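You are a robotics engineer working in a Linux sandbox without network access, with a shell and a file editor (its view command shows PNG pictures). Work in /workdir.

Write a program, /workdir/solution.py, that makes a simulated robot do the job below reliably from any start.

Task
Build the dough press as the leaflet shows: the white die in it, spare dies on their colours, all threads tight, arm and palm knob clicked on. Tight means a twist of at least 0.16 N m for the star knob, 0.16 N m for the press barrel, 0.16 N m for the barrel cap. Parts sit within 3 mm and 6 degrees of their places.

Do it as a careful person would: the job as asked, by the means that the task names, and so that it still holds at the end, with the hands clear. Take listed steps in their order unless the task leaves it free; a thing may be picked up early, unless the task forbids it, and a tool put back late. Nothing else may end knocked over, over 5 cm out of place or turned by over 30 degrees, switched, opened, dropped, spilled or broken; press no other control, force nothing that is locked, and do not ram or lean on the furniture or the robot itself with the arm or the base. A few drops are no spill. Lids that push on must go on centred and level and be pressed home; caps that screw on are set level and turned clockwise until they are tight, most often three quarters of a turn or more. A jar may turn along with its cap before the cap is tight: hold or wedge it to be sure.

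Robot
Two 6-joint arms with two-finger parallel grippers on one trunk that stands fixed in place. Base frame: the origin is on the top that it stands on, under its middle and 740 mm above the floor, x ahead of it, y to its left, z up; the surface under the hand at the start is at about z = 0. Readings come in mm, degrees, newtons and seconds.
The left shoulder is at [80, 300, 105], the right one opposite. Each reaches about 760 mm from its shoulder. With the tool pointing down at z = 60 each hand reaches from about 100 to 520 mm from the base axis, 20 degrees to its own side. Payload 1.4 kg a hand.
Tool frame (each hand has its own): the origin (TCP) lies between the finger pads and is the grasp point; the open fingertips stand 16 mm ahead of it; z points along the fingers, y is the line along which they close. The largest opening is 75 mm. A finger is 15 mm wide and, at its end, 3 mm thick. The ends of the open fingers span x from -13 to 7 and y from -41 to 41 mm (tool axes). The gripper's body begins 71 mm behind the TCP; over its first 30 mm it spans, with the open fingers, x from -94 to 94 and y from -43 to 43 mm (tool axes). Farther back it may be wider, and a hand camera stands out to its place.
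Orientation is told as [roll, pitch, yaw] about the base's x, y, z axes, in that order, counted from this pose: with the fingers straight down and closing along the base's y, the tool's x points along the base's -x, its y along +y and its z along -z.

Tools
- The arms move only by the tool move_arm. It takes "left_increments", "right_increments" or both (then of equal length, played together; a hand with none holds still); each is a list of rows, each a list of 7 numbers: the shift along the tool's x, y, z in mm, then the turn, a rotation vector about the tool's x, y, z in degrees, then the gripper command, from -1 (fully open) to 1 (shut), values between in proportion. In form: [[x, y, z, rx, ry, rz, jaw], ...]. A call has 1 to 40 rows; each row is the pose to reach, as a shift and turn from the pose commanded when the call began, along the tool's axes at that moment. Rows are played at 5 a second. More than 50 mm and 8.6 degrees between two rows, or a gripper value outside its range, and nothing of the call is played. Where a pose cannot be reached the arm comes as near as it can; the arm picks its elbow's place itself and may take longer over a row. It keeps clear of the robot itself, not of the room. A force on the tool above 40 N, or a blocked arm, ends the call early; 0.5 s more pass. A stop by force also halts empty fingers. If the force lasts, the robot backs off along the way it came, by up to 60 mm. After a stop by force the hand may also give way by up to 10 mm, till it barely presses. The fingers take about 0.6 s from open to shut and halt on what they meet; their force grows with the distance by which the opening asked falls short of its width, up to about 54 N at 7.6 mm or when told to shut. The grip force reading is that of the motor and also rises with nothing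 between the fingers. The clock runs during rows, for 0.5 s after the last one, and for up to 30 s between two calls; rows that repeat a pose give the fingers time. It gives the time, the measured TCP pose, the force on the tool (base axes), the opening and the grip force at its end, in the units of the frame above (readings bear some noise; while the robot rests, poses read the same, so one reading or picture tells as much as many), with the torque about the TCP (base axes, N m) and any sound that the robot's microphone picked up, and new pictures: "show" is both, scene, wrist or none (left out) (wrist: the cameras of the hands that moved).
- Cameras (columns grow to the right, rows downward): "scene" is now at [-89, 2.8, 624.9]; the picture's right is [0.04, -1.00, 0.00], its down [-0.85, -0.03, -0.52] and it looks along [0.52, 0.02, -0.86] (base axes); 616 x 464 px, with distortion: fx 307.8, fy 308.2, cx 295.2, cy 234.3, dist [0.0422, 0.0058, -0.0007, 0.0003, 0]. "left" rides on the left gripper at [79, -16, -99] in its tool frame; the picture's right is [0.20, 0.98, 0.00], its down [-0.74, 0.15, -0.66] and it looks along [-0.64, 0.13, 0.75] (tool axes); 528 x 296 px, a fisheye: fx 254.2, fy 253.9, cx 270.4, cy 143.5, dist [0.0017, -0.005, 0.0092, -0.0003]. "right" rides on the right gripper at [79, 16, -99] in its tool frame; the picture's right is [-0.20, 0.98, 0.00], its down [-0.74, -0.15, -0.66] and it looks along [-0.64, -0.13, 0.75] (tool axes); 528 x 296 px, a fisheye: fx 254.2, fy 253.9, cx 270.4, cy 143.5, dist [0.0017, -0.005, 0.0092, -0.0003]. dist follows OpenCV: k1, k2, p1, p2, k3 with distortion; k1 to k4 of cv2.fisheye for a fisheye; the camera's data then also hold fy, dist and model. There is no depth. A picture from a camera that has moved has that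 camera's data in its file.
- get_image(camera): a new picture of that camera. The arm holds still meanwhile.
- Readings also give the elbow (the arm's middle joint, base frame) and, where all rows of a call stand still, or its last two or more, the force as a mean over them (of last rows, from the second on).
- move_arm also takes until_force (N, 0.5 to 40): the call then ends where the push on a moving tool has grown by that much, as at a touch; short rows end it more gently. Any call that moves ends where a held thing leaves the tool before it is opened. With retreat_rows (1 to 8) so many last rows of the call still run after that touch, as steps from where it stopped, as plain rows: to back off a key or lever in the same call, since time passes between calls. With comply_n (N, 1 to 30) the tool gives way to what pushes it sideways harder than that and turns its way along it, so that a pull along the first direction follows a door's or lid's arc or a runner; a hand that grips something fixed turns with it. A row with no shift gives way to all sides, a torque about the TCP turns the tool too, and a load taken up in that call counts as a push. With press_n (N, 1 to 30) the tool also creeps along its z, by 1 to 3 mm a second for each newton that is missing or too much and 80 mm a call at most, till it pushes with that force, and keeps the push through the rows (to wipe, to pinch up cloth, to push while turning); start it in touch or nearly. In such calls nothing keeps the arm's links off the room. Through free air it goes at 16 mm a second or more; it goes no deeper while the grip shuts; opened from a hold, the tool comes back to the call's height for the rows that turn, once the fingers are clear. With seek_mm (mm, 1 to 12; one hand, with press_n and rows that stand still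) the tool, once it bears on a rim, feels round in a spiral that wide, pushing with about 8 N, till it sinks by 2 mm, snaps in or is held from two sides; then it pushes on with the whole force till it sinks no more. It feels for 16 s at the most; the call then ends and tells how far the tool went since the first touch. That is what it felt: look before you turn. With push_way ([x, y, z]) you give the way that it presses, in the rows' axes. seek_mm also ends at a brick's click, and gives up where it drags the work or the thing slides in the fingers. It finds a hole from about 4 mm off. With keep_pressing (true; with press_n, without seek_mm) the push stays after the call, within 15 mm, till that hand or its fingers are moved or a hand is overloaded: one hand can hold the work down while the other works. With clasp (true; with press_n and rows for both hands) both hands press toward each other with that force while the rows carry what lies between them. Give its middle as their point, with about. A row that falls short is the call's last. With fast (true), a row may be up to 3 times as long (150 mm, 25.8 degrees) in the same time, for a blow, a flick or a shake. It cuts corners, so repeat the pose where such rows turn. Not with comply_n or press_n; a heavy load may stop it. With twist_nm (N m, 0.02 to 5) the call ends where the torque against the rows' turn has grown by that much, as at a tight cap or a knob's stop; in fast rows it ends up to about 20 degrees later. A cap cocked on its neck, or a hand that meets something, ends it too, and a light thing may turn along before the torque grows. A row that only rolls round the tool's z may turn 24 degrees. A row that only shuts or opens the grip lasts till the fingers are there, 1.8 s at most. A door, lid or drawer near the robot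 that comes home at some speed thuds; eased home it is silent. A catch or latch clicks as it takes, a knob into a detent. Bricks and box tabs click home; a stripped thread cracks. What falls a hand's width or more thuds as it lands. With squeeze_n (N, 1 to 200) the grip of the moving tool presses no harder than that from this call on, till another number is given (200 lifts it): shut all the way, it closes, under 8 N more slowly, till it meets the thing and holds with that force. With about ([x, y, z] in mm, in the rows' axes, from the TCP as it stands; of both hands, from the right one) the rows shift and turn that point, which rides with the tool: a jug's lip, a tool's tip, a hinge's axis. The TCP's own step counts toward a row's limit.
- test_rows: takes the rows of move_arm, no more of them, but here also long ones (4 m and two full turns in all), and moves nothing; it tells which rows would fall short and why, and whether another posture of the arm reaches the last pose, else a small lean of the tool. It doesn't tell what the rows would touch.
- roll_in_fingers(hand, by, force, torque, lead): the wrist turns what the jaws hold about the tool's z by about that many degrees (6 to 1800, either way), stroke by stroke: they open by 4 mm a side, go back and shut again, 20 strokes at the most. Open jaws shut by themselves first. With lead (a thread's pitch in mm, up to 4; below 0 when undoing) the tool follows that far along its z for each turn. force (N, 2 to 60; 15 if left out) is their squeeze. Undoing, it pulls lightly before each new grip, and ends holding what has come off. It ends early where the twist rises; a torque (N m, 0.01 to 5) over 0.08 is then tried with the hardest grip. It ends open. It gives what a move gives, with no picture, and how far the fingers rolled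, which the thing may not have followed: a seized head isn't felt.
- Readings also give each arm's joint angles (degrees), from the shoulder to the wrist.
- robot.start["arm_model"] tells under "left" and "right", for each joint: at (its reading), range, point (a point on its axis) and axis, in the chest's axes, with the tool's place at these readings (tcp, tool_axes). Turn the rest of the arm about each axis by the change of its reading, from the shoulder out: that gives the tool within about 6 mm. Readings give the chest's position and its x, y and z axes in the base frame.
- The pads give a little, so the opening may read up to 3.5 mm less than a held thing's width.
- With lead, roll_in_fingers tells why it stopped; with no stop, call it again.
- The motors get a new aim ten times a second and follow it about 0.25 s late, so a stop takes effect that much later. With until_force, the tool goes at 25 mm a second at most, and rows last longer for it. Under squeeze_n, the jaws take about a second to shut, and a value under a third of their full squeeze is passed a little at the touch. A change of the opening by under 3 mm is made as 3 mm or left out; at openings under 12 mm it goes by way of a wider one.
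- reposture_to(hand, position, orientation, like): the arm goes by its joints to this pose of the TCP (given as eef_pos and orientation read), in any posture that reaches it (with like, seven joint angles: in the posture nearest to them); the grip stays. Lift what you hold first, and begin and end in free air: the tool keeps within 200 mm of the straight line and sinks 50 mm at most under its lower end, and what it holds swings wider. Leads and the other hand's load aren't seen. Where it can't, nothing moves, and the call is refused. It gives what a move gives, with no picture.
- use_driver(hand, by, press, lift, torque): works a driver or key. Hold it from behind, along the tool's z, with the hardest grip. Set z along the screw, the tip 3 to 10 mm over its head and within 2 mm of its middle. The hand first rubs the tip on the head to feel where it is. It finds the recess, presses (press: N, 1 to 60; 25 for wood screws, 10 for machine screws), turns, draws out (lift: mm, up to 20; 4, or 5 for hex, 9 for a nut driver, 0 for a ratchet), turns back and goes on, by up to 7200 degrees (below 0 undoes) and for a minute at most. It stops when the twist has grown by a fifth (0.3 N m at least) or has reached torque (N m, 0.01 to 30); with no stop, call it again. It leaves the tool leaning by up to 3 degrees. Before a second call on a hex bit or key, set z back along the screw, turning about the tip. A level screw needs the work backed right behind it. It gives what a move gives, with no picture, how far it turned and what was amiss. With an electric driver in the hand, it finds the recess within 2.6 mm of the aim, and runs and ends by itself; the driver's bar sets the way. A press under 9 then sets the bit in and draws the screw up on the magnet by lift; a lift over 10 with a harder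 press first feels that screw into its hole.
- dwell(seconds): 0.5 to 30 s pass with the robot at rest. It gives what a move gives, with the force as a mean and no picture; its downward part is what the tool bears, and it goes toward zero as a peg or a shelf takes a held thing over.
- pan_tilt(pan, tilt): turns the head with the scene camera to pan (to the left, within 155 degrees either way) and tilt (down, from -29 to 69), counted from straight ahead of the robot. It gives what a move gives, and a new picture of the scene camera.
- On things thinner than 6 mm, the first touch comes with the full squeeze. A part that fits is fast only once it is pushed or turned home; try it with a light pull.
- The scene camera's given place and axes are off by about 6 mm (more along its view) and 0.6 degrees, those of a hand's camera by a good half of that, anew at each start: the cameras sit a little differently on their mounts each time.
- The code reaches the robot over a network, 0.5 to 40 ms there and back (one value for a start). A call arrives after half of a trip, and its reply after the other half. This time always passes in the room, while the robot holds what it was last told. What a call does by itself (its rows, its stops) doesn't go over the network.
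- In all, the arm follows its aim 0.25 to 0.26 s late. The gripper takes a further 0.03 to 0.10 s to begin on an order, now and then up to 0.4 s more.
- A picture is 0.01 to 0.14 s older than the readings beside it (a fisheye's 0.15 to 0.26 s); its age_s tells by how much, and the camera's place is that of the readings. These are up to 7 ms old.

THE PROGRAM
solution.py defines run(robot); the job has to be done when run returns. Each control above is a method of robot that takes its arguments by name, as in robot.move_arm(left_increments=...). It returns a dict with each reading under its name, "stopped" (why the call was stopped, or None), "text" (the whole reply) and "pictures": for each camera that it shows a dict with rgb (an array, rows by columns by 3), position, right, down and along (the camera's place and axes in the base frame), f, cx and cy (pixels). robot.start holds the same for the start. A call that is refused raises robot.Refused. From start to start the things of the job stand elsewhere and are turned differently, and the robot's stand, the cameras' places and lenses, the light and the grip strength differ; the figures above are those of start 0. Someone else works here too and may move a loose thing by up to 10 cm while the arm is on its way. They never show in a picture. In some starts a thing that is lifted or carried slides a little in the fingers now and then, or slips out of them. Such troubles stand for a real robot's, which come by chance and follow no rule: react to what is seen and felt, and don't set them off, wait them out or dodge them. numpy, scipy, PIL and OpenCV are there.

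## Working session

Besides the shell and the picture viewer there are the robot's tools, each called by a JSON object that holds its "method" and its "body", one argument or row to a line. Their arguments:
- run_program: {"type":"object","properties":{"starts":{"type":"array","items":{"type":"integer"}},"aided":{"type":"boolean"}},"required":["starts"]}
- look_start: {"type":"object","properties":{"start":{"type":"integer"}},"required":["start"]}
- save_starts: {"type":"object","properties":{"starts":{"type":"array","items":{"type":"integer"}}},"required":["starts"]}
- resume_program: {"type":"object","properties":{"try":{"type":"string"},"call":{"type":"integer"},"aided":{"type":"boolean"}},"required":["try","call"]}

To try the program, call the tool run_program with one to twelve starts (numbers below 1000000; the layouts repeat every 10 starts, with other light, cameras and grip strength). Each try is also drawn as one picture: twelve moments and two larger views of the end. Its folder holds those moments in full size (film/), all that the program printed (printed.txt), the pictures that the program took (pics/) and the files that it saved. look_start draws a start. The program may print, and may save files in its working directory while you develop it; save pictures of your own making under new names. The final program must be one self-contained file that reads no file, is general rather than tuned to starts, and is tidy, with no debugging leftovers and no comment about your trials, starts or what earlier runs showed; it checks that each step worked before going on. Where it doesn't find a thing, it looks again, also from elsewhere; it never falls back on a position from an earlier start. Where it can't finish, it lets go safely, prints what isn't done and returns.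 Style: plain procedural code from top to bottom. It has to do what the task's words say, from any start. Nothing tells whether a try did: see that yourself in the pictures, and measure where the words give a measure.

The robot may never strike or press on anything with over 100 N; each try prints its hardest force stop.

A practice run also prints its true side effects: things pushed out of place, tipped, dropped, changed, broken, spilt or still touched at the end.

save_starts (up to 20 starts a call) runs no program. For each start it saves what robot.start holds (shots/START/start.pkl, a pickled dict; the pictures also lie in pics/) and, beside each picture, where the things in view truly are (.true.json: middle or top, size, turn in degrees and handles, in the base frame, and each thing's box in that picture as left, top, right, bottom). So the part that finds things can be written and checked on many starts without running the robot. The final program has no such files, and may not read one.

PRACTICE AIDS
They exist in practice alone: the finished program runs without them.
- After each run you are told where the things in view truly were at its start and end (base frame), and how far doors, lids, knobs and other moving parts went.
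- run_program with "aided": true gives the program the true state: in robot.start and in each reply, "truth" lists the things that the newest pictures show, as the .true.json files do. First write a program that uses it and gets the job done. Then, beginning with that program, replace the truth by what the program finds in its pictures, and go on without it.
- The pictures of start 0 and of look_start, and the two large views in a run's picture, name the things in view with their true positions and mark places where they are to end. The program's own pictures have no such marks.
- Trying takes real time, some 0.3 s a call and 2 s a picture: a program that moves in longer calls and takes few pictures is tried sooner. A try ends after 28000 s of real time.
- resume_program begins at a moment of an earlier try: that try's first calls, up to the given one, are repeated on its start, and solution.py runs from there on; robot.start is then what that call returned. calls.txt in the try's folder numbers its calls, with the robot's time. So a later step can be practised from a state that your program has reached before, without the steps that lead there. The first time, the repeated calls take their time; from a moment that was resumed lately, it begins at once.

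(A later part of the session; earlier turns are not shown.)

```bash
cd /workdir; ls; wc -l src/*.py; cat src/40_belief.py src/45_look.py
```

```text
dev
pics
runs
shots
solution.py
src
start0
truth_tab.py
  129 src/10_geometry.py
  160 src/20_shapes.py
  171 src/30_vision.py
  164 src/40_belief.py
   78 src/45_look.py
  284 src/47_find.py
  116 src/50_room.py
  145 src/55_motion.py
  184 src/60_plan.py
  133 src/65_seek.py
  275 src/70_handle.py
  123 src/80_run.py
 1962 total
# ---------------------------------------------------------------- what is known
# One Kalman filter holds the arms' errors and the poses of cameras and things. Each pose is given in the frame of
# what the thing is on (None: the table), and has six rows of the covariance.

BENDS = np.array([0, 0, 0, 0, 0, 0, 0, 0.8, 0.8, 3, 4, 0, -0.22, -0.04, -0.03, -0.04, -0.14, -0.12])
BEND_DOUBT = np.array([2, 1.5, 1.5, 2, 2, 2.5, 0, 1, 1, 2, 2, 0, 0.05, 0.03, 0.03, 0.04, 0.04, 0.04])
WOBBLE = spread(0.5, 0.18)
MOUNT = spread((2.5, 2.5, 4.5), 0.35)
NUDGED = spread((3, 3, 0.2), (0.2, 0.2, 3))
SLID = spread(4, 5)


def new_rows(cov):
    """Adds rows to the filter and returns their slice."""
    n = len(JOB['cov'])
    JOB['cov'] = np.pad(JOB['cov'], (0, len(cov)))
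    JOB['cov'][n:, n:] = cov
    return slice(n, n + len(cov))


def believe(name, pose, cov, on=None):
    """Sets where a thing is, and forgets what was known of it."""
    rows = JOB['things'][name]['rows'] if name in JOB['things'] else new_rows(cov)
    JOB['cov'][rows] = JOB['cov'][:, rows] = 0
    JOB['cov'][rows, rows] = cov
    JOB['things'][name] = {'pose': pose, 'on': on, 'rows': rows}


def doubt(name, cov):
    rows = JOB['things'][name]['rows']
    JOB['cov'][rows, rows] += cov


def read_pose(hand):
    reading = JOB['reading']
    roll, pitch, yaw = reading[hand + '_orientation']
    return shift(*reading[hand + '_eef_pos']) @ turn('z', yaw) @ turn('y', pitch) @ turn('x', roll) @ DOWN


def given_pose(picture):
    T = shift(*picture['position'])
    left, _, right = np.linalg.svd(np.array([picture['right'], picture['down'], picture['along']]).T)
    T[:3, :3] = left @ right
    return T


def bend_terms(hand, q, strain):
    """What a joint's true angle differs from its motor's by: an offset, sag under the hand's weight, and play."""
    return np.c_[np.eye(6), np.diag(joint_twists(hand, q)[1]), np.diag(np.tanh(np.broadcast_to(strain, 6) / 0.4))]


def posture(hand):
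    """The true joint angles."""
    arm = JOB[hand]
    return arm['motors'] + bend_terms(hand, arm['motors'], arm['command'] - arm['motors']) @ arm['bends'] - 0.08 * arm['push']


def locate(name):
    """A thing's pose, and the twist by which each row of the filter moves it."""
    if name is None:
        return np.eye(4), np.zeros((6, len(JOB['cov'])))
    thing = JOB['things'][name]
    T, slopes = locate(thing['on'])
    if name in SIDE:
        arm, q = JOB[name], posture(name)
        slopes[:, arm['rows']] = adjoint(T) @ joint_twists(name, q)[0] @ bend_terms(name, q, arm['command'] - arm['motors'])
        T = T @ forward(name, q)
    T = T @ thing['pose']
    slopes[:, thing['rows']] += adjoint(T)
    return T, slopes


def where(name):
    if name is None:
        return np.eye(4)
    thing = JOB['things'][name]
    return where(thing['on']) @ (forward(name, posture(name)) @ thing['pose'] if name in SIDE else thing['pose'])


def relative(name, to):
    """A thing's pose in another's frame, the slopes of that pose, and its uncertainty."""
    (T, slopes), (base, base_slopes) = locate(name), locate(to)
    slopes = adjoint(inv(T)) @ (slopes - base_slopes)
    return inv(base) @ T, slopes, slopes @ JOB['cov'] @ slopes.T


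def learn(name, to, measured, information, pull=np.zeros(6)):
    """Takes in a measurement of a thing's pose in another's frame."""
    change = np.zeros(len(JOB['cov']))
    for _ in range(2):
        T, slopes, cov = relative(name, to)
        gain = JOB['cov'] @ slopes.T @ inv(np.eye(6) + information @ cov)
        step = gain @ (information @ (untwist(inv(T) @ measured) + slopes @ change) + pull) - change
        change += step
        for thing in JOB['things'].values():
            thing['pose'] = thing['pose'] @ twist(step[thing['rows']])
        for hand in SIDE:
            JOB[hand]['bends'] = JOB[hand]['bends'] + step[JOB[hand]['rows']]
    cov = JOB['cov'] - gain @ information @ slopes @ JOB['cov']
    JOB['cov'] = (cov + cov.T) / 2


def learn_fit(name, camera, found, coarseness=1.0):
    """Takes in a fit, allowing for what the shapes and pictures are off by."""
    T, middle = found['pose'], form_of(name)['middle']
    far = norm(apply(T, middle[None])) / 150
    carry = adjoint(shift(*middle))
    floor = carry @ spread(0.15 * far * coarseness, 0.15 * coarseness) @ carry.T
    sight = np.r_[unit(middle - inv(T)[:3, 3]), 0, 0, 0]
    soften = inv(np.eye(6) + found['information'] @ (floor + np.outer(sight, sight) * (0.6 * far * coarseness) ** 2))
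    learn(name, camera, T, soften @ found['information'], soften @ found['pull'])


def fade_wobble(hand):
    """The part of the tool's error that no term explains holds only near the posture in which it was seen."""
    arm, tool = JOB[hand], JOB['things'][hand]
    keep = 0.97 * np.exp(-norm(arm['motors'] - arm['seen at']) / 30)
    arm['seen at'] = arm['motors']
    tool['pose'] = twist(keep * untwist(tool['pose']))
    JOB['cov'][tool['rows']] *= keep
    JOB['cov'][:, tool['rows']] *= keep
    doubt(hand, (1 - keep ** 2) * WOBBLE)


def forget_bends(hand, share):
    rows = JOB[hand]['rows']
    JOB['cov'][rows, rows] += np.diag(share * BEND_DOUBT) ** 2


def form_of(name):
    return hand_shape(JOB['reading'][name + '_opening']) if name in SIDE else SHAPES[name]


def known_things():
    return [name for name in SHAPES if not lost(name)]


def loose(name):
    return name in STEPS and JOB['things'][name]['on'] is None


def covers(eye, but, margin=-0.3):
    """The shapes that may hide a thing from a camera at this pose; loose parts are grown by the margin."""
    return [(form_of(name), inv(eye) @ where(name), 1.5 if name in SIDE else margin if loose(name) else -0.3)
            for name in known_things() + list(SIDE) if name not in (*but, *FLAT)] + [(TRUNK, inv(eye), 0)]


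def start_belief():
    JOB.update({'cov': np.zeros((0, 0)), 'things': {}, 'wood': {}, 'last': {}, 'not at': {}, 'fallen': set(), 'tries': 0, 'done': [],
                'walls': np.array([620.0, 600.0]), 'napkin': np.array([[-5000.0, 0.0]])})
    for name in SHAPES:
        believe(name, NOWHERE, spread(0, 0))
    for hand in SIDE:
        motors = inverse(hand, read_pose(hand))
        JOB[hand] = {'motors': motors, 'command': motors, 'seen at': motors, 'bends': BENDS, 'sag': np.zeros(6),
                     'rows': new_rows(np.diag(BEND_DOUBT ** 2)), 'opening': 75.0, 'adrift': True, 'push': np.zeros(6)}
        foot = adjoint(shift(60, 300 * SIDE[hand]))
        believe(hand + ' foot', np.eye(4), foot @ spread((1, 1, 2), (0.6, 0.6, 0)) @ foot.T)
        believe(hand, np.eye(4), WOBBLE, hand + ' foot')
        believe(hand + ' camera', inv(read_pose(hand)) @ given_pose(JOB['reading']['pictures'][hand]), MOUNT, hand)
    believe('head', np.eye(4), spread(0, 0))
    believe('scene camera', np.eye(4), spread((5, 5, 9), 0.6), 'head')


# ---------------------------------------------------------------- looking

def arm_shade(hand, count):
    """The first so many balls that cover an arm, in the base frame."""
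    centres, radii = arm_balls(hand, posture(hand), 0)
    return apply(where(hand + ' foot'), centres[:count]), radii[:count]


def take_in(camera, picture):
    if camera in SIDE:
        fade_wobble(camera)
    else:
        JOB['things']['head']['pose'] = given_pose(picture)
    centres, radii = map(np.concatenate, zip(*(arm_shade(hand, LINKS if hand == camera else BULK) for hand in SIDE)))
    return {**prepare(picture), 'camera': camera + ' camera', 'arms': (apply(inv(where(camera + ' camera')), centres), radii)}


def look(camera):
    return take_in(camera, act('get_image', camera=camera)['pictures'][camera])


def match(name, picture, leeway):
    """Fits a thing's shape to a picture near where it is believed to be."""
    T, _, cov = relative(name, picture['camera'])
    others = covers(where(picture['camera']), [name], -0.3 if loose(name) else 8)
    return fit(picture, form_of(name), T, 2 * cov + leeway + spread(0.7, 0.5), others)


def spot(name, picture, leeways=(0,), least=0.5):
    """Corrects the belief by a picture, allowing in turn for these movements of the thing.

    Tells whether the thing is seen there; None if it is out of sight.
    """
    for leeway in leeways:
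        found = match(name, picture, leeway)
        if not found or found['amount'] < 15:
            return None
        if found['match'] < least or found['strain'] > 20:
            least = np.clip(found['match'] + 0.12, least, least + 0.12)
        elif found['strain'] < 10 or leeway is leeways[-1]:
            doubt(name, leeway)
            learn_fit(name, picture['camera'], found)
            return True
    return False


def watch(hand, point, subjects, beside=None, near=190, others=None):
    """Brings a hand's camera to where it sees a point between its fingers: from above, or across another camera's view.

    It leaves room for these postures of the other arm. Tells whether it found such a place.
    """
    turns, slants, rolls, ranges = (a.ravel() for a in np.meshgrid(
        np.arange(0, 360, 12), (25, 40, 55, 70, 84), (-80, -40, 0, 40, 80), near * np.array([1, 1.25, 1.6])))
    mount = JOB['things'][hand + ' camera']['pose']
    poses = (shift(*point) @ turn('z', turns) @ turn('y', -slants) @ DOWN @ turn('z', rolls) @ shift(z=-ranges)
             @ turn('x', 7 * SIDE[hand]) @ turn('y', 28) @ shift(*-mount[:3, 3]))
    q = joints_for(hand, poses)
    able = slack(hand, q) > 3
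    if not able.any():
        return False
    q, eyes, ranges = q[able], poses[able] @ mount, ranges[able]
    sights, gaps = unit(point - eyes[:, :3, 3]), room(hand, q, 75, others=others)
    costs = ranges / 50 + (q[:, 0] / 90) ** 4 + (q[:, 5] / 90) ** 2 + (np.maximum(38 - gaps, 0) / 8) ** 2 + whim(len(q)) / 2
    marks = point + ring(24, 0)[::6, :3]
    costs += 12 * shaded(eyes[:, None, :3, 3], marks, *arm_shade(other_hand(hand), None)).mean(1)
    if beside:
        costs += 5 * (sights @ unit(point - where(beside)[:3, 3])) ** 2 + 2 * sights[:, 2] ** 2
    else:
        costs += 8 * (1 + sights[:, 2]) ** 2
    best = [i for i in np.argsort(costs) if gaps[i] > 20][:25]
    if not best:
        return False
    hidden = [1 - unhidden(apply(inv(eye), marks), covers(eye, [*subjects, *SIDE], 12)).mean() for eye in eyes[best]]
    JOB[hand]['opening'] = 75.0
    travel(hand, q[best[np.argmin(costs[best] + 12 * np.array(hidden))]], 3)
    return True
```

```bash
cd /workdir; cat src/10_geometry.py src/30_vision.py src/65_seek.py
```

```text
"""Builds the dough press: the left hand assembles, the right hand passes parts over.

Lengths are in mm, angles in degrees, poses are 4 x 4 matrices in the base frame.
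"""
import itertools

import cv2
import numpy as np
from numpy.linalg import inv, norm
from scipy.spatial import ConvexHull, cKDTree
from scipy.spatial.transform import Rotation

JOB = {}


# ---------------------------------------------------------------- poses

def shift(x=0.0, y=0.0, z=0.0):
    x, y, z = np.broadcast_arrays(x, y, z)
    T = np.tile(np.eye(4), x.shape + (1, 1))
    T[..., 0, 3], T[..., 1, 3], T[..., 2, 3] = x, y, z
    return T


def turn(axis, degrees):
    i = ('xyz'.index(axis) + 1) % 3
    j = (i + 1) % 3
    a = np.radians(degrees)
    T = np.tile(np.eye(4), np.shape(a) + (1, 1))
    T[..., i, i] = T[..., j, j] = np.cos(a)
    T[..., j, i], T[..., i, j] = np.sin(a), -np.sin(a)
    return T


def apply(T, points):
    return points @ np.swapaxes(T[..., :3, :3], -1, -2) + T[..., None, :3, 3]


def unit(v):
    return v / np.maximum(norm(v, axis=-1, keepdims=True), 1e-9)


def angle(y, x):
    return np.degrees(np.arctan2(y, x))


def twist(v):
    """The pose given by a shift and a rotation vector."""
    v = np.asarray(v, float)
    T = shift(v[..., 0], v[..., 1], v[..., 2])
    T[..., :3, :3] = Rotation.from_rotvec(v[..., 3:], degrees=True).as_matrix()
    return T


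def untwist(T):
    return np.concatenate([T[..., :3, 3], Rotation.from_matrix(T[..., :3, :3]).as_rotvec(degrees=True)], -1)


def adjoint(T):
    """Carries a small twist in the frame T over to the frame that T is given in."""
    A = np.zeros((6, 6))
    A[:3, :3] = A[3:, 3:] = T[:3, :3]
    A[:3, 3:] = np.radians(np.cross(T[:3, 3], T[:3, :3].T).T)
    return A


def spread(mm, degrees):
    return np.diag(np.r_[np.broadcast_to(mm, 3), np.broadcast_to(degrees, 3)] ** 2.0)


def lean(T):
    """The angle between a pose's z axis and the vertical."""
    return angle(np.hypot(T[..., 0, 2], T[..., 1, 2]), T[..., 2, 2])


DOWN = np.diag([-1.0, 1.0, -1.0, 1.0])


# ---------------------------------------------------------------- arm kinematics

SIDE = {'left': 1.0, 'right': -1.0}
SHOULDER, UPPER_ARM, FOREARM, FOREARM_RISE, WRIST, PALM, FINGER_OFFSET = 20.0, 264.0, 245.0, 60.0, 74.0, 166.1, 44.3
LOWEST = np.array([-95.0, -60.0, 26.0, -80.0, 15.0, -112.0])
HIGHEST = np.array([125.0, 105.0, 165.0, 83.0, 165.0, 112.0])


def link_frames(hand, q):
    """The frames of the six joints and of the tool."""
    s, q = SIDE[hand], np.asarray(q, float)
    steps = (shift(60, 300 * s, 105) @ turn('z', -s * q[..., 0]), shift(SHOULDER) @ turn('y', q[..., 1]),
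             shift(z=UPPER_ARM) @ turn('y', q[..., 2]), shift(-FOREARM_RISE, 0, FOREARM) @ turn('y', q[..., 3]),
             shift(z=WRIST) @ turn('x', s * (90 - q[..., 4])), turn('z', -s * q[..., 5]), shift(FINGER_OFFSET, 0, PALM))
    return list(itertools.accumulate(steps, np.matmul))


def forward(hand, q):
    return link_frames(hand, q)[-1]


def inverse(hand, T):
    """Joint angles for tool poses; the elbow comes out straight where a pose is too far."""
    s = SIDE[hand]
    T = shift(-60, -300 * s, -105) @ T @ shift(-FINGER_OFFSET, 0, -PALM)
    swing = angle(T[..., 1, 3], T[..., 0, 3])
    T = shift(-SHOULDER) @ turn('z', -swing) @ T
    pitch = angle(T[..., 0, 2], T[..., 2, 2]) % 360
    aside = -np.degrees(np.arcsin(np.clip(T[..., 1, 2], -1, 1)))
    rest = turn('x', -aside) @ turn('y', -pitch) @ T
    x = T[..., 0, 3] - WRIST * np.sin(np.radians(pitch))
    z = T[..., 2, 3] - WRIST * np.cos(np.radians(pitch))
    length = np.hypot(FOREARM, FOREARM_RISE)
    bend = np.arccos(np.clip((x * x + z * z - UPPER_ARM ** 2 - length ** 2) / (2 * UPPER_ARM * length), -1, 1))
    upper = angle(x, z) - angle(length * np.sin(bend), UPPER_ARM + length * np.cos(bend))
    elbow = np.degrees(bend) + angle(FOREARM_RISE, FOREARM)
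    return np.stack([-s * swing, upper, elbow, pitch - upper - elbow, 90 - s * aside,
                     -s * angle(rest[..., 1, 0], rest[..., 0, 0])], -1)


def joint_twists(hand, q):
    """The tool's twist in the base frame per degree of each joint, and each joint's lever to the hand's weight."""
    frames = link_frames(hand, q)
    s = SIDE[hand]
    axes = np.array([F[:3, k] * sign for F, k, sign in zip(frames, (2, 1, 1, 1, 0, 2), (-s, 1, 1, 1, -s, -s))])
    points = np.array([F[:3, 3] for F in frames[:6]])
    weight = apply(frames[-1], np.array([[-20.0, 0, -85]]))
    levers = (axes * np.cross(weight - points, [0, 0, -0.001])).sum(1)
    return np.c_[np.radians(np.cross(points, axes)), axes].T, levers


# ---------------------------------------------------------------- matching shapes with pictures
# Here a pose T is that of a shape in the camera's frame, and its uncertainty that of a twist in the shape's own frame.

def project(picture, points):
    k = picture['dist']
    if picture['model'] == 'fisheye':
        r = np.maximum(np.hypot(points[..., 0], points[..., 1]), 1e-9)
        a = np.arctan2(r, points[..., 2])
        scale = a * (1 + a ** 2 * (k[0] + a ** 2 * (k[1] + a ** 2 * (k[2] + a ** 2 * k[3])))) / r
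        x, y = points[..., 0] * scale, points[..., 1] * scale
    else:
        depth = np.maximum(points[..., 2], 1e-3)
        x, y = points[..., 0] / depth, points[..., 1] / depth
        r = np.minimum(x * x + y * y, 9.0)
        scale = 1 + r * (k[0] + r * (k[1] + r * k[4]))
        x, y = x * scale + 2 * k[2] * x * y + k[3] * (r + 2 * x * x), y * scale + 2 * k[3] * x * y + k[2] * (r + 2 * y * y)
    return np.stack([picture['f'] * x + picture['cx'], picture['fy'] * y + picture['cy']], -1)


def in_frame(picture, pixels):
    height, width = picture['rgb'].shape[:2]
    inside = ((pixels > 4) & (pixels < (width - 5, height - 5))).all(-1)
    if picture['model'] == 'fisheye':
        inside &= norm(pixels - (picture['cx'], picture['cy']), axis=-1) < 1.03 * picture['f']
    return inside


def edge_points(form, T):
    """The shape's edge points, those on roundings moved to the outline as the camera sees it."""
    points, ways, radius = form['edges'][:, :3], form['edges'][:, 3:6], form['edges'][:, 6:7]
    sight = inv(T)[:3, 3] - points
    sight -= ways * (sight * ways).sum(1, keepdims=True)
    c = np.clip(radius / (norm(sight, axis=1, keepdims=True) + 1e-9), -1, 1)
    return points + radius * (unit(sight) * c + np.cross(ways, unit(sight)) * np.sqrt(1 - c * c))


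def unhidden(points, others):
    """Which points (in the camera's frame) none of the other shapes hides."""
    free = np.ones(len(points), bool)
    for form, T, grown in others:
        middle = apply(T, form['middle'][None])[0]
        near = np.flatnonzero(free & (norm(np.cross(unit(points), middle), axis=1) < form['size'] + grown))
        if len(near):
            free[near] = ~blocked(form['solids'], apply(inv(T), points[near]), inv(T)[:3, 3], grown)
    return free


def shaded(eye, points, centres, radii):
    """Which points the balls hide from the eye."""
    way, off = (points - eye)[..., None, :], centres - eye[..., None, :]
    along = np.clip((off * way).sum(-1) / (way * way).sum(-1), 0, 1)
    return (norm(along[..., None] * way - off, axis=-1) < radii).any(-1)


def visible(picture, form, T, others):
    points = apply(T, edge_points(form, T))
    index = np.flatnonzero(in_frame(picture, project(picture, points)) & (points[:, 2] > 10))
    index = index[~shaded(np.zeros(3), points[index], *picture['arms'])]
    return index[unhidden(points[index], [(form, T, -0.15)] * form['hides itself'] + others)]


def edge_normals(picture, form, T, index):
    points = edge_points(form, T)[index]
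    pixels = project(picture, apply(T, points))
    way = unit(project(picture, apply(T, points + 0.2 * form['edges'][index, 3:6])) - pixels)
    return points, pixels, np.c_[-way[:, 1], way[:, 0]]


def prepare(picture):
    """Adds to a picture its brightness and colour channels and the strength of its edges in eight directions."""
    smooth = cv2.GaussianBlur(picture['rgb'].astype(np.float32), (0, 0), 0.6)
    channels = smooth @ np.array([[0.33, 0.34, 0.33], [1, -1, 0], [0.5, 0.5, -1]], np.float32).T
    level = cv2.GaussianBlur(channels[..., 0], (0, 0), 2.5) + 25
    gx, gy = (cv2.Sobel(channels, -1, k, 1 - k, scale=1 / 8) / level[..., None] for k in (1, 0))
    even, odd = (gx * gx - gy * gy).sum(-1), 2 * (gx * gy).sum(-1)
    power = np.hypot(even, odd) + 1e-9
    ridges = [power / (power + FAINT ** 2) * (0.5 + 0.5 * (even * np.cos(a) + odd * np.sin(a)) / power) ** 4
              for a in np.arange(8, dtype=np.float32) * np.pi / 4]
    return {**picture, 'smooth': smooth, 'channels': channels, 'level': level, 'ridges': {0: np.array(ridges)}}


def ridge_maps(picture, width):
    if width not in picture['ridges']:
        disc = cv2.getStructuringElement(cv2.MORPH_ELLIPSE, (int(width) | 1,) * 2)
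        maps = np.array([cv2.GaussianBlur(cv2.dilate(m, disc), (0, 0), 0.7 * width) for m in picture['ridges'][0]])
        picture['ridges'][width] = maps - 0.6 * maps.mean(0)
    return picture['ridges'][width]


def search(picture, form, T, cov, others, count):
    """The poses around T whose edges fall best on the picture's, by random search from coarse to fine."""
    index = visible(picture, form, T, others)
    if len(index) < 12:
        return []
    index = index[::max(1, len(index) // 90)]
    points, pixels, normals = edge_normals(picture, form, T, index)
    facing = np.round(angle(normals[:, 1], normals[:, 0]) / 22.5).astype(int) % 8
    weights = form['edges'][index, 7] / form['edges'][index, 7].sum()
    root = np.linalg.cholesky(cov + 1e-8 * np.eye(6))
    random = np.random.default_rng(0)

    def seen_at(draws):
        return project(picture, apply(T @ twist(draws @ root.T), points))

    def merit(draws, width):
        at = np.clip(np.round(seen_at(draws)), 0, np.array(picture['level'].shape[::-1]) - 1).astype(int)
        return ridge_maps(picture, width)[facing, at[..., 1], at[..., 0]] @ weights - 0.002 * (draws ** 2).sum(1)

    draws = random.normal(size=(count, 6))
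    wander = np.sqrt(((seen_at(draws[:40]) - pixels) ** 2).sum(-1).mean()) + 1e-6
    widths = [w for w in (6, 4, 2.5, 1.5, 1) if w <= max(1.5, wander / 2.5)]
    draws = draws[np.argsort(-merit(draws, widths[0]))[:12]]
    for width in widths:
        for _ in range(3):
            steps = random.normal(size=(len(draws), 20, 6)) * random.uniform(0.3, 1.3, (len(draws), 20, 1))
            steps[:, 0] = 0
            tries = draws[:, None] + steps * min(0.7, 1.3 * width / wander)
            merits = merit(tries.reshape(-1, 6), width).reshape(len(draws), -1)
            draws = tries[np.arange(len(draws)), merits.argmax(1)]
        draws = draws[np.argsort(-merits.max(1))[:max(3, len(draws) * 2 // 3)]]
    return list(T @ twist(draws[:2] @ root.T))


FAINT = 0.04
ACROSS = np.arange(-6, 6.01, 0.5)


def nearest_edges(picture, pixels, normals, reach):
    """For each pixel, how far along its normal the picture has an edge, and how clear that is."""
    profiles = 0
    for k in (-1, 0, 1):
        at = (pixels + k * normals[:, ::-1] * (1, -1))[:, None] + normals[:, None] * ACROSS[:, None]
        profiles += cv2.remap(picture['channels'], at.astype(np.float32), None, cv2.INTER_CUBIC, borderMode=cv2.BORDER_REPLICATE)
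    level = cv2.remap(picture['level'], pixels[:, None].astype(np.float32), None, cv2.INTER_LINEAR, borderMode=cv2.BORDER_REPLICATE)
    slope = norm(profiles[:, 2:] - profiles[:, :-2], axis=-1) / (3 * level)
    before, here, after = slope[:, :-2], slope[:, 1:-1], slope[:, 2:]
    peak = (here >= before) & (here > after)
    offset = ACROSS[2:-2] + 0.25 * peak * (before - after) / np.minimum(before - 2 * here + after, -1e-6)
    clear = peak * here ** 2 / (here ** 2 + FAINT ** 2)
    best = np.arange(len(pixels)), (clear * np.sqrt(here) * np.exp(-0.5 * (offset / reach) ** 2)).argmax(1)
    return offset[best], clear[best]


def refine(picture, form, T, expected, cov, others):
    """Draws the shape's edges on to the picture's; gives the pose, how well it matches and what it tells."""
    prior = inv(cov + 1e-8 * np.eye(6))
    for k, reach in enumerate((2.5, 2.0, 1.5, 1.2, 1.0, 0.8, 0.8)):
        if k in (0, 3):
            index = visible(picture, form, T, others)
            if len(index) < 12:
                return None
        points, pixels, normals = edge_normals(picture, form, T, index)
        offset, clear = nearest_edges(picture, pixels, normals, reach)
        slopes = np.stack([((project(picture, apply(T, points + 0.01 * e)) - pixels) * normals).sum(1) * 100 for e in np.eye(3)], 1)
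        slopes = np.c_[slopes, np.radians(np.cross(points, slopes))]
        weights = form['edges'][index, 7]
        trusted = slopes.T * (weights * clear / (1 + (offset / (0.7 * reach)) ** 2) ** 2 / 0.5)
        information, pull = trusted @ slopes, trusted @ offset
        away = untwist(inv(expected) @ T)
        step = np.linalg.solve(information + prior, pull - prior @ away)
        T = T @ twist(step)
    hits = clear * np.exp(-0.5 * (offset / 0.8) ** 2)
    return {'pose': T, 'information': information, 'pull': pull - information @ step, 'match': hits @ weights / weights.sum(),
            'amount': weights.sum(), 'strain': away @ prior @ away, 'pixels': pixels, 'hits': hits}


def fit(picture, form, T, cov, others, count=800):
    fits = [refine(picture, form, start, T, cov, others) for start in search(picture, form, T, cov, others, count) + [T]]
    return max(filter(None, fits), key=lambda f: f['match'] * f['amount'] ** 0.3 * (1 - 0.004 * f['strain']), default=None)


# ---------------------------------------------------------------- keeping track of the table

def find_anew(names, picture):
    """Looks for things afresh; those that the picture does not show are taken to be where they were."""
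    before = {name: (thing['pose'], JOB['cov'][thing['rows'], thing['rows']].copy(), thing['on'])
              for name, thing in JOB['things'].items() if name in names}
    for name in names:
        lose(name)
    scan(picture, names)
    for name in names:
        if lost(name) or name in JOB['done'] and norm(offset(name)[:2]) < 12:
            believe(name, *before[name])
        elif name in JOB['done']:
            JOB['done'].remove(name)


def review(picture):
    """Follows the loose things that are no longer where they were."""
    if spot('stand', picture, (0, NUDGED)) is False:
        find_anew(['stand'], picture)
    movable = [name for name in known_things() if loose(name) or name in (*FIXTURES[1:], *POCKETS) and not holder_of(name)]
    fits = {name: match(name, picture, spread(1.5, 1.5)) for name in movable}
    find_anew([name for name, seen in fits.items() if seen and seen['amount'] > 25 and seen['match'] < 0.55], picture)


def turn_head(pan, tilt):
    return take_in('scene', act('pan_tilt', pan=float(pan), tilt=float(tilt))['pictures']['scene'])


def look_over(picture):
    """Finds all that is lost in a picture of the head camera."""
    review(picture)
    scan(picture, ['stand'])
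    if not lost('stand'):
        scan(picture, FIXTURES)
        scan(picture, STEPS)


def survey():
    """Raises the arms and looks over the whole table; the head ends facing the stand."""
    for hand in SIDE:
        park(hand)
    picture = turn_head(25, 58)
    look_over(picture)
    chart(picture)
    if any(map(lost, SHAPES)):
        look_over(turn_head(-22, 60))
    if lost('stand'):
        raise RuntimeError('the stand is not to be seen')
    look_over(turn_head(angle(*(middle_of('stand') - where('head')[:3, 3])[1::-1]) - 8, 57))


def calibrate(hand):
    """Learns an arm's errors by looking at the stand from two places."""
    park(other_hand(hand))
    for along, near in ((-100, 260), (70, 200)):
        point = apply(where('stand'), np.array([[along * SIDE[hand], 0, PLATE_TOP]]))[0]
        watch(hand, point, ['stand'], hand + ' camera' if near < 250 else None, near)
        picture = look(hand)
        if not spot('stand', picture):
            forget_bends(hand, 1)
            raise RuntimeError('the %s hand does not see the stand where it was' % hand)
        spot(hand + ' board', picture, least=0.6)


def fold_napkin(near):
    """Pinches the napkin's edge next to a place, if a hand gets there, and lays it back towards the napkin's middle."""
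    cloth = JOB['napkin']
    edge = cloth[norm(cloth - near, axis=1).argmin()]
    way = np.r_[unit(cloth.mean(0) - edge), 0]
    inward, headings, tilts = (a.ravel() for a in np.meshgrid((35, 45, 55), np.arange(0, 360, 15), np.arange(0, 61, 10)))
    tips = shift(*edge, 1.5 + 5 * np.sin(np.radians(tilts))) @ shift(*np.outer(way, inward))
    pinch = tips @ turn('z', headings) @ turn('y', -tilts) @ DOWN @ shift(z=-TIP)
    stops = shift(*(np.outer((0, 0, 60, 60, 60), way) + np.outer((0, 60, 55, 30, 95), (0, 0, 1))).T) @ pinch[:, None]
    hand = 'left' if edge[1] > 0 else 'right'
    costs = strain_of(hand, stops, 44) + (tilts / 30) ** 2 + ((inward - 40) / 12) ** 2 + whim(len(tilts))
    if costs.min() >= BARRED:
        return
    pinch, above, carried, laid, clear = stops[costs.argmin()]
    park(other_hand(hand))
    JOB[hand]['opening'] = 44.0
    travel(hand, joints_for(hand, above))
    glide(hand, pinch, 8, force=(0, 0, -1))
    if set_jaws(hand, 0, 20) < 20:
        glide(hand, above, rest=0)
        glide(hand, carried, rest=0)
        glide(hand, laid)
        above = clear
    set_jaws(hand, 55)
    glide(hand, above, rest=0)
    survey()


def look_closely(name):
    """Has a hand's camera find out how a part lies; tells whether the napkin lies on it."""
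    hand = 'left' if middle_of(name)[1] > 0 else 'right'
    park(other_hand(hand))
    if not watch(hand, middle_of(name), [name], near=220):
        return False
    picture = look(hand)
    if napkin_gap(middle_of(name)) < 70:
        spot(name, picture)
        if napkin_share(name, picture) > 0.17:
            return True
    find_anew([name], picture)
    return False


def seek(name):
    """Finds a lost part: with the head camera, then with the hands' cameras, and at last under the napkin."""
    if lost(name):
        survey()
    if lost(name) and name in JOB['last'] and not fallen(name):
        JOB['fallen'].add(name)
        survey()
    for aside in ((170, -110), (170, 110), (-90, 140), (-90, -140)):
        point = np.r_[np.clip(expected(name) + aside, TABLE[0] + 100, JOB['walls'] - 130), 10]
        hand = 'left' if point[1] > 0 else 'right'
        if lost(name):
            park(other_hand(hand))
        if lost(name) and watch(hand, point, [], near=270):
            picture = look(hand)
            spot('stand', picture, (0, NUDGED))
            scan(picture, [name])
    if lost(name) and JOB['not at'].pop(name, None) and JOB['tries'] % 2:
        survey()
    for _ in range(3):
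        if lost(name) and napkin_gap(expected(name)) < 280:
            fold_napkin(expected(name))
    if lost(name):
        raise RuntimeError('the %s is not to be found' % name)
```

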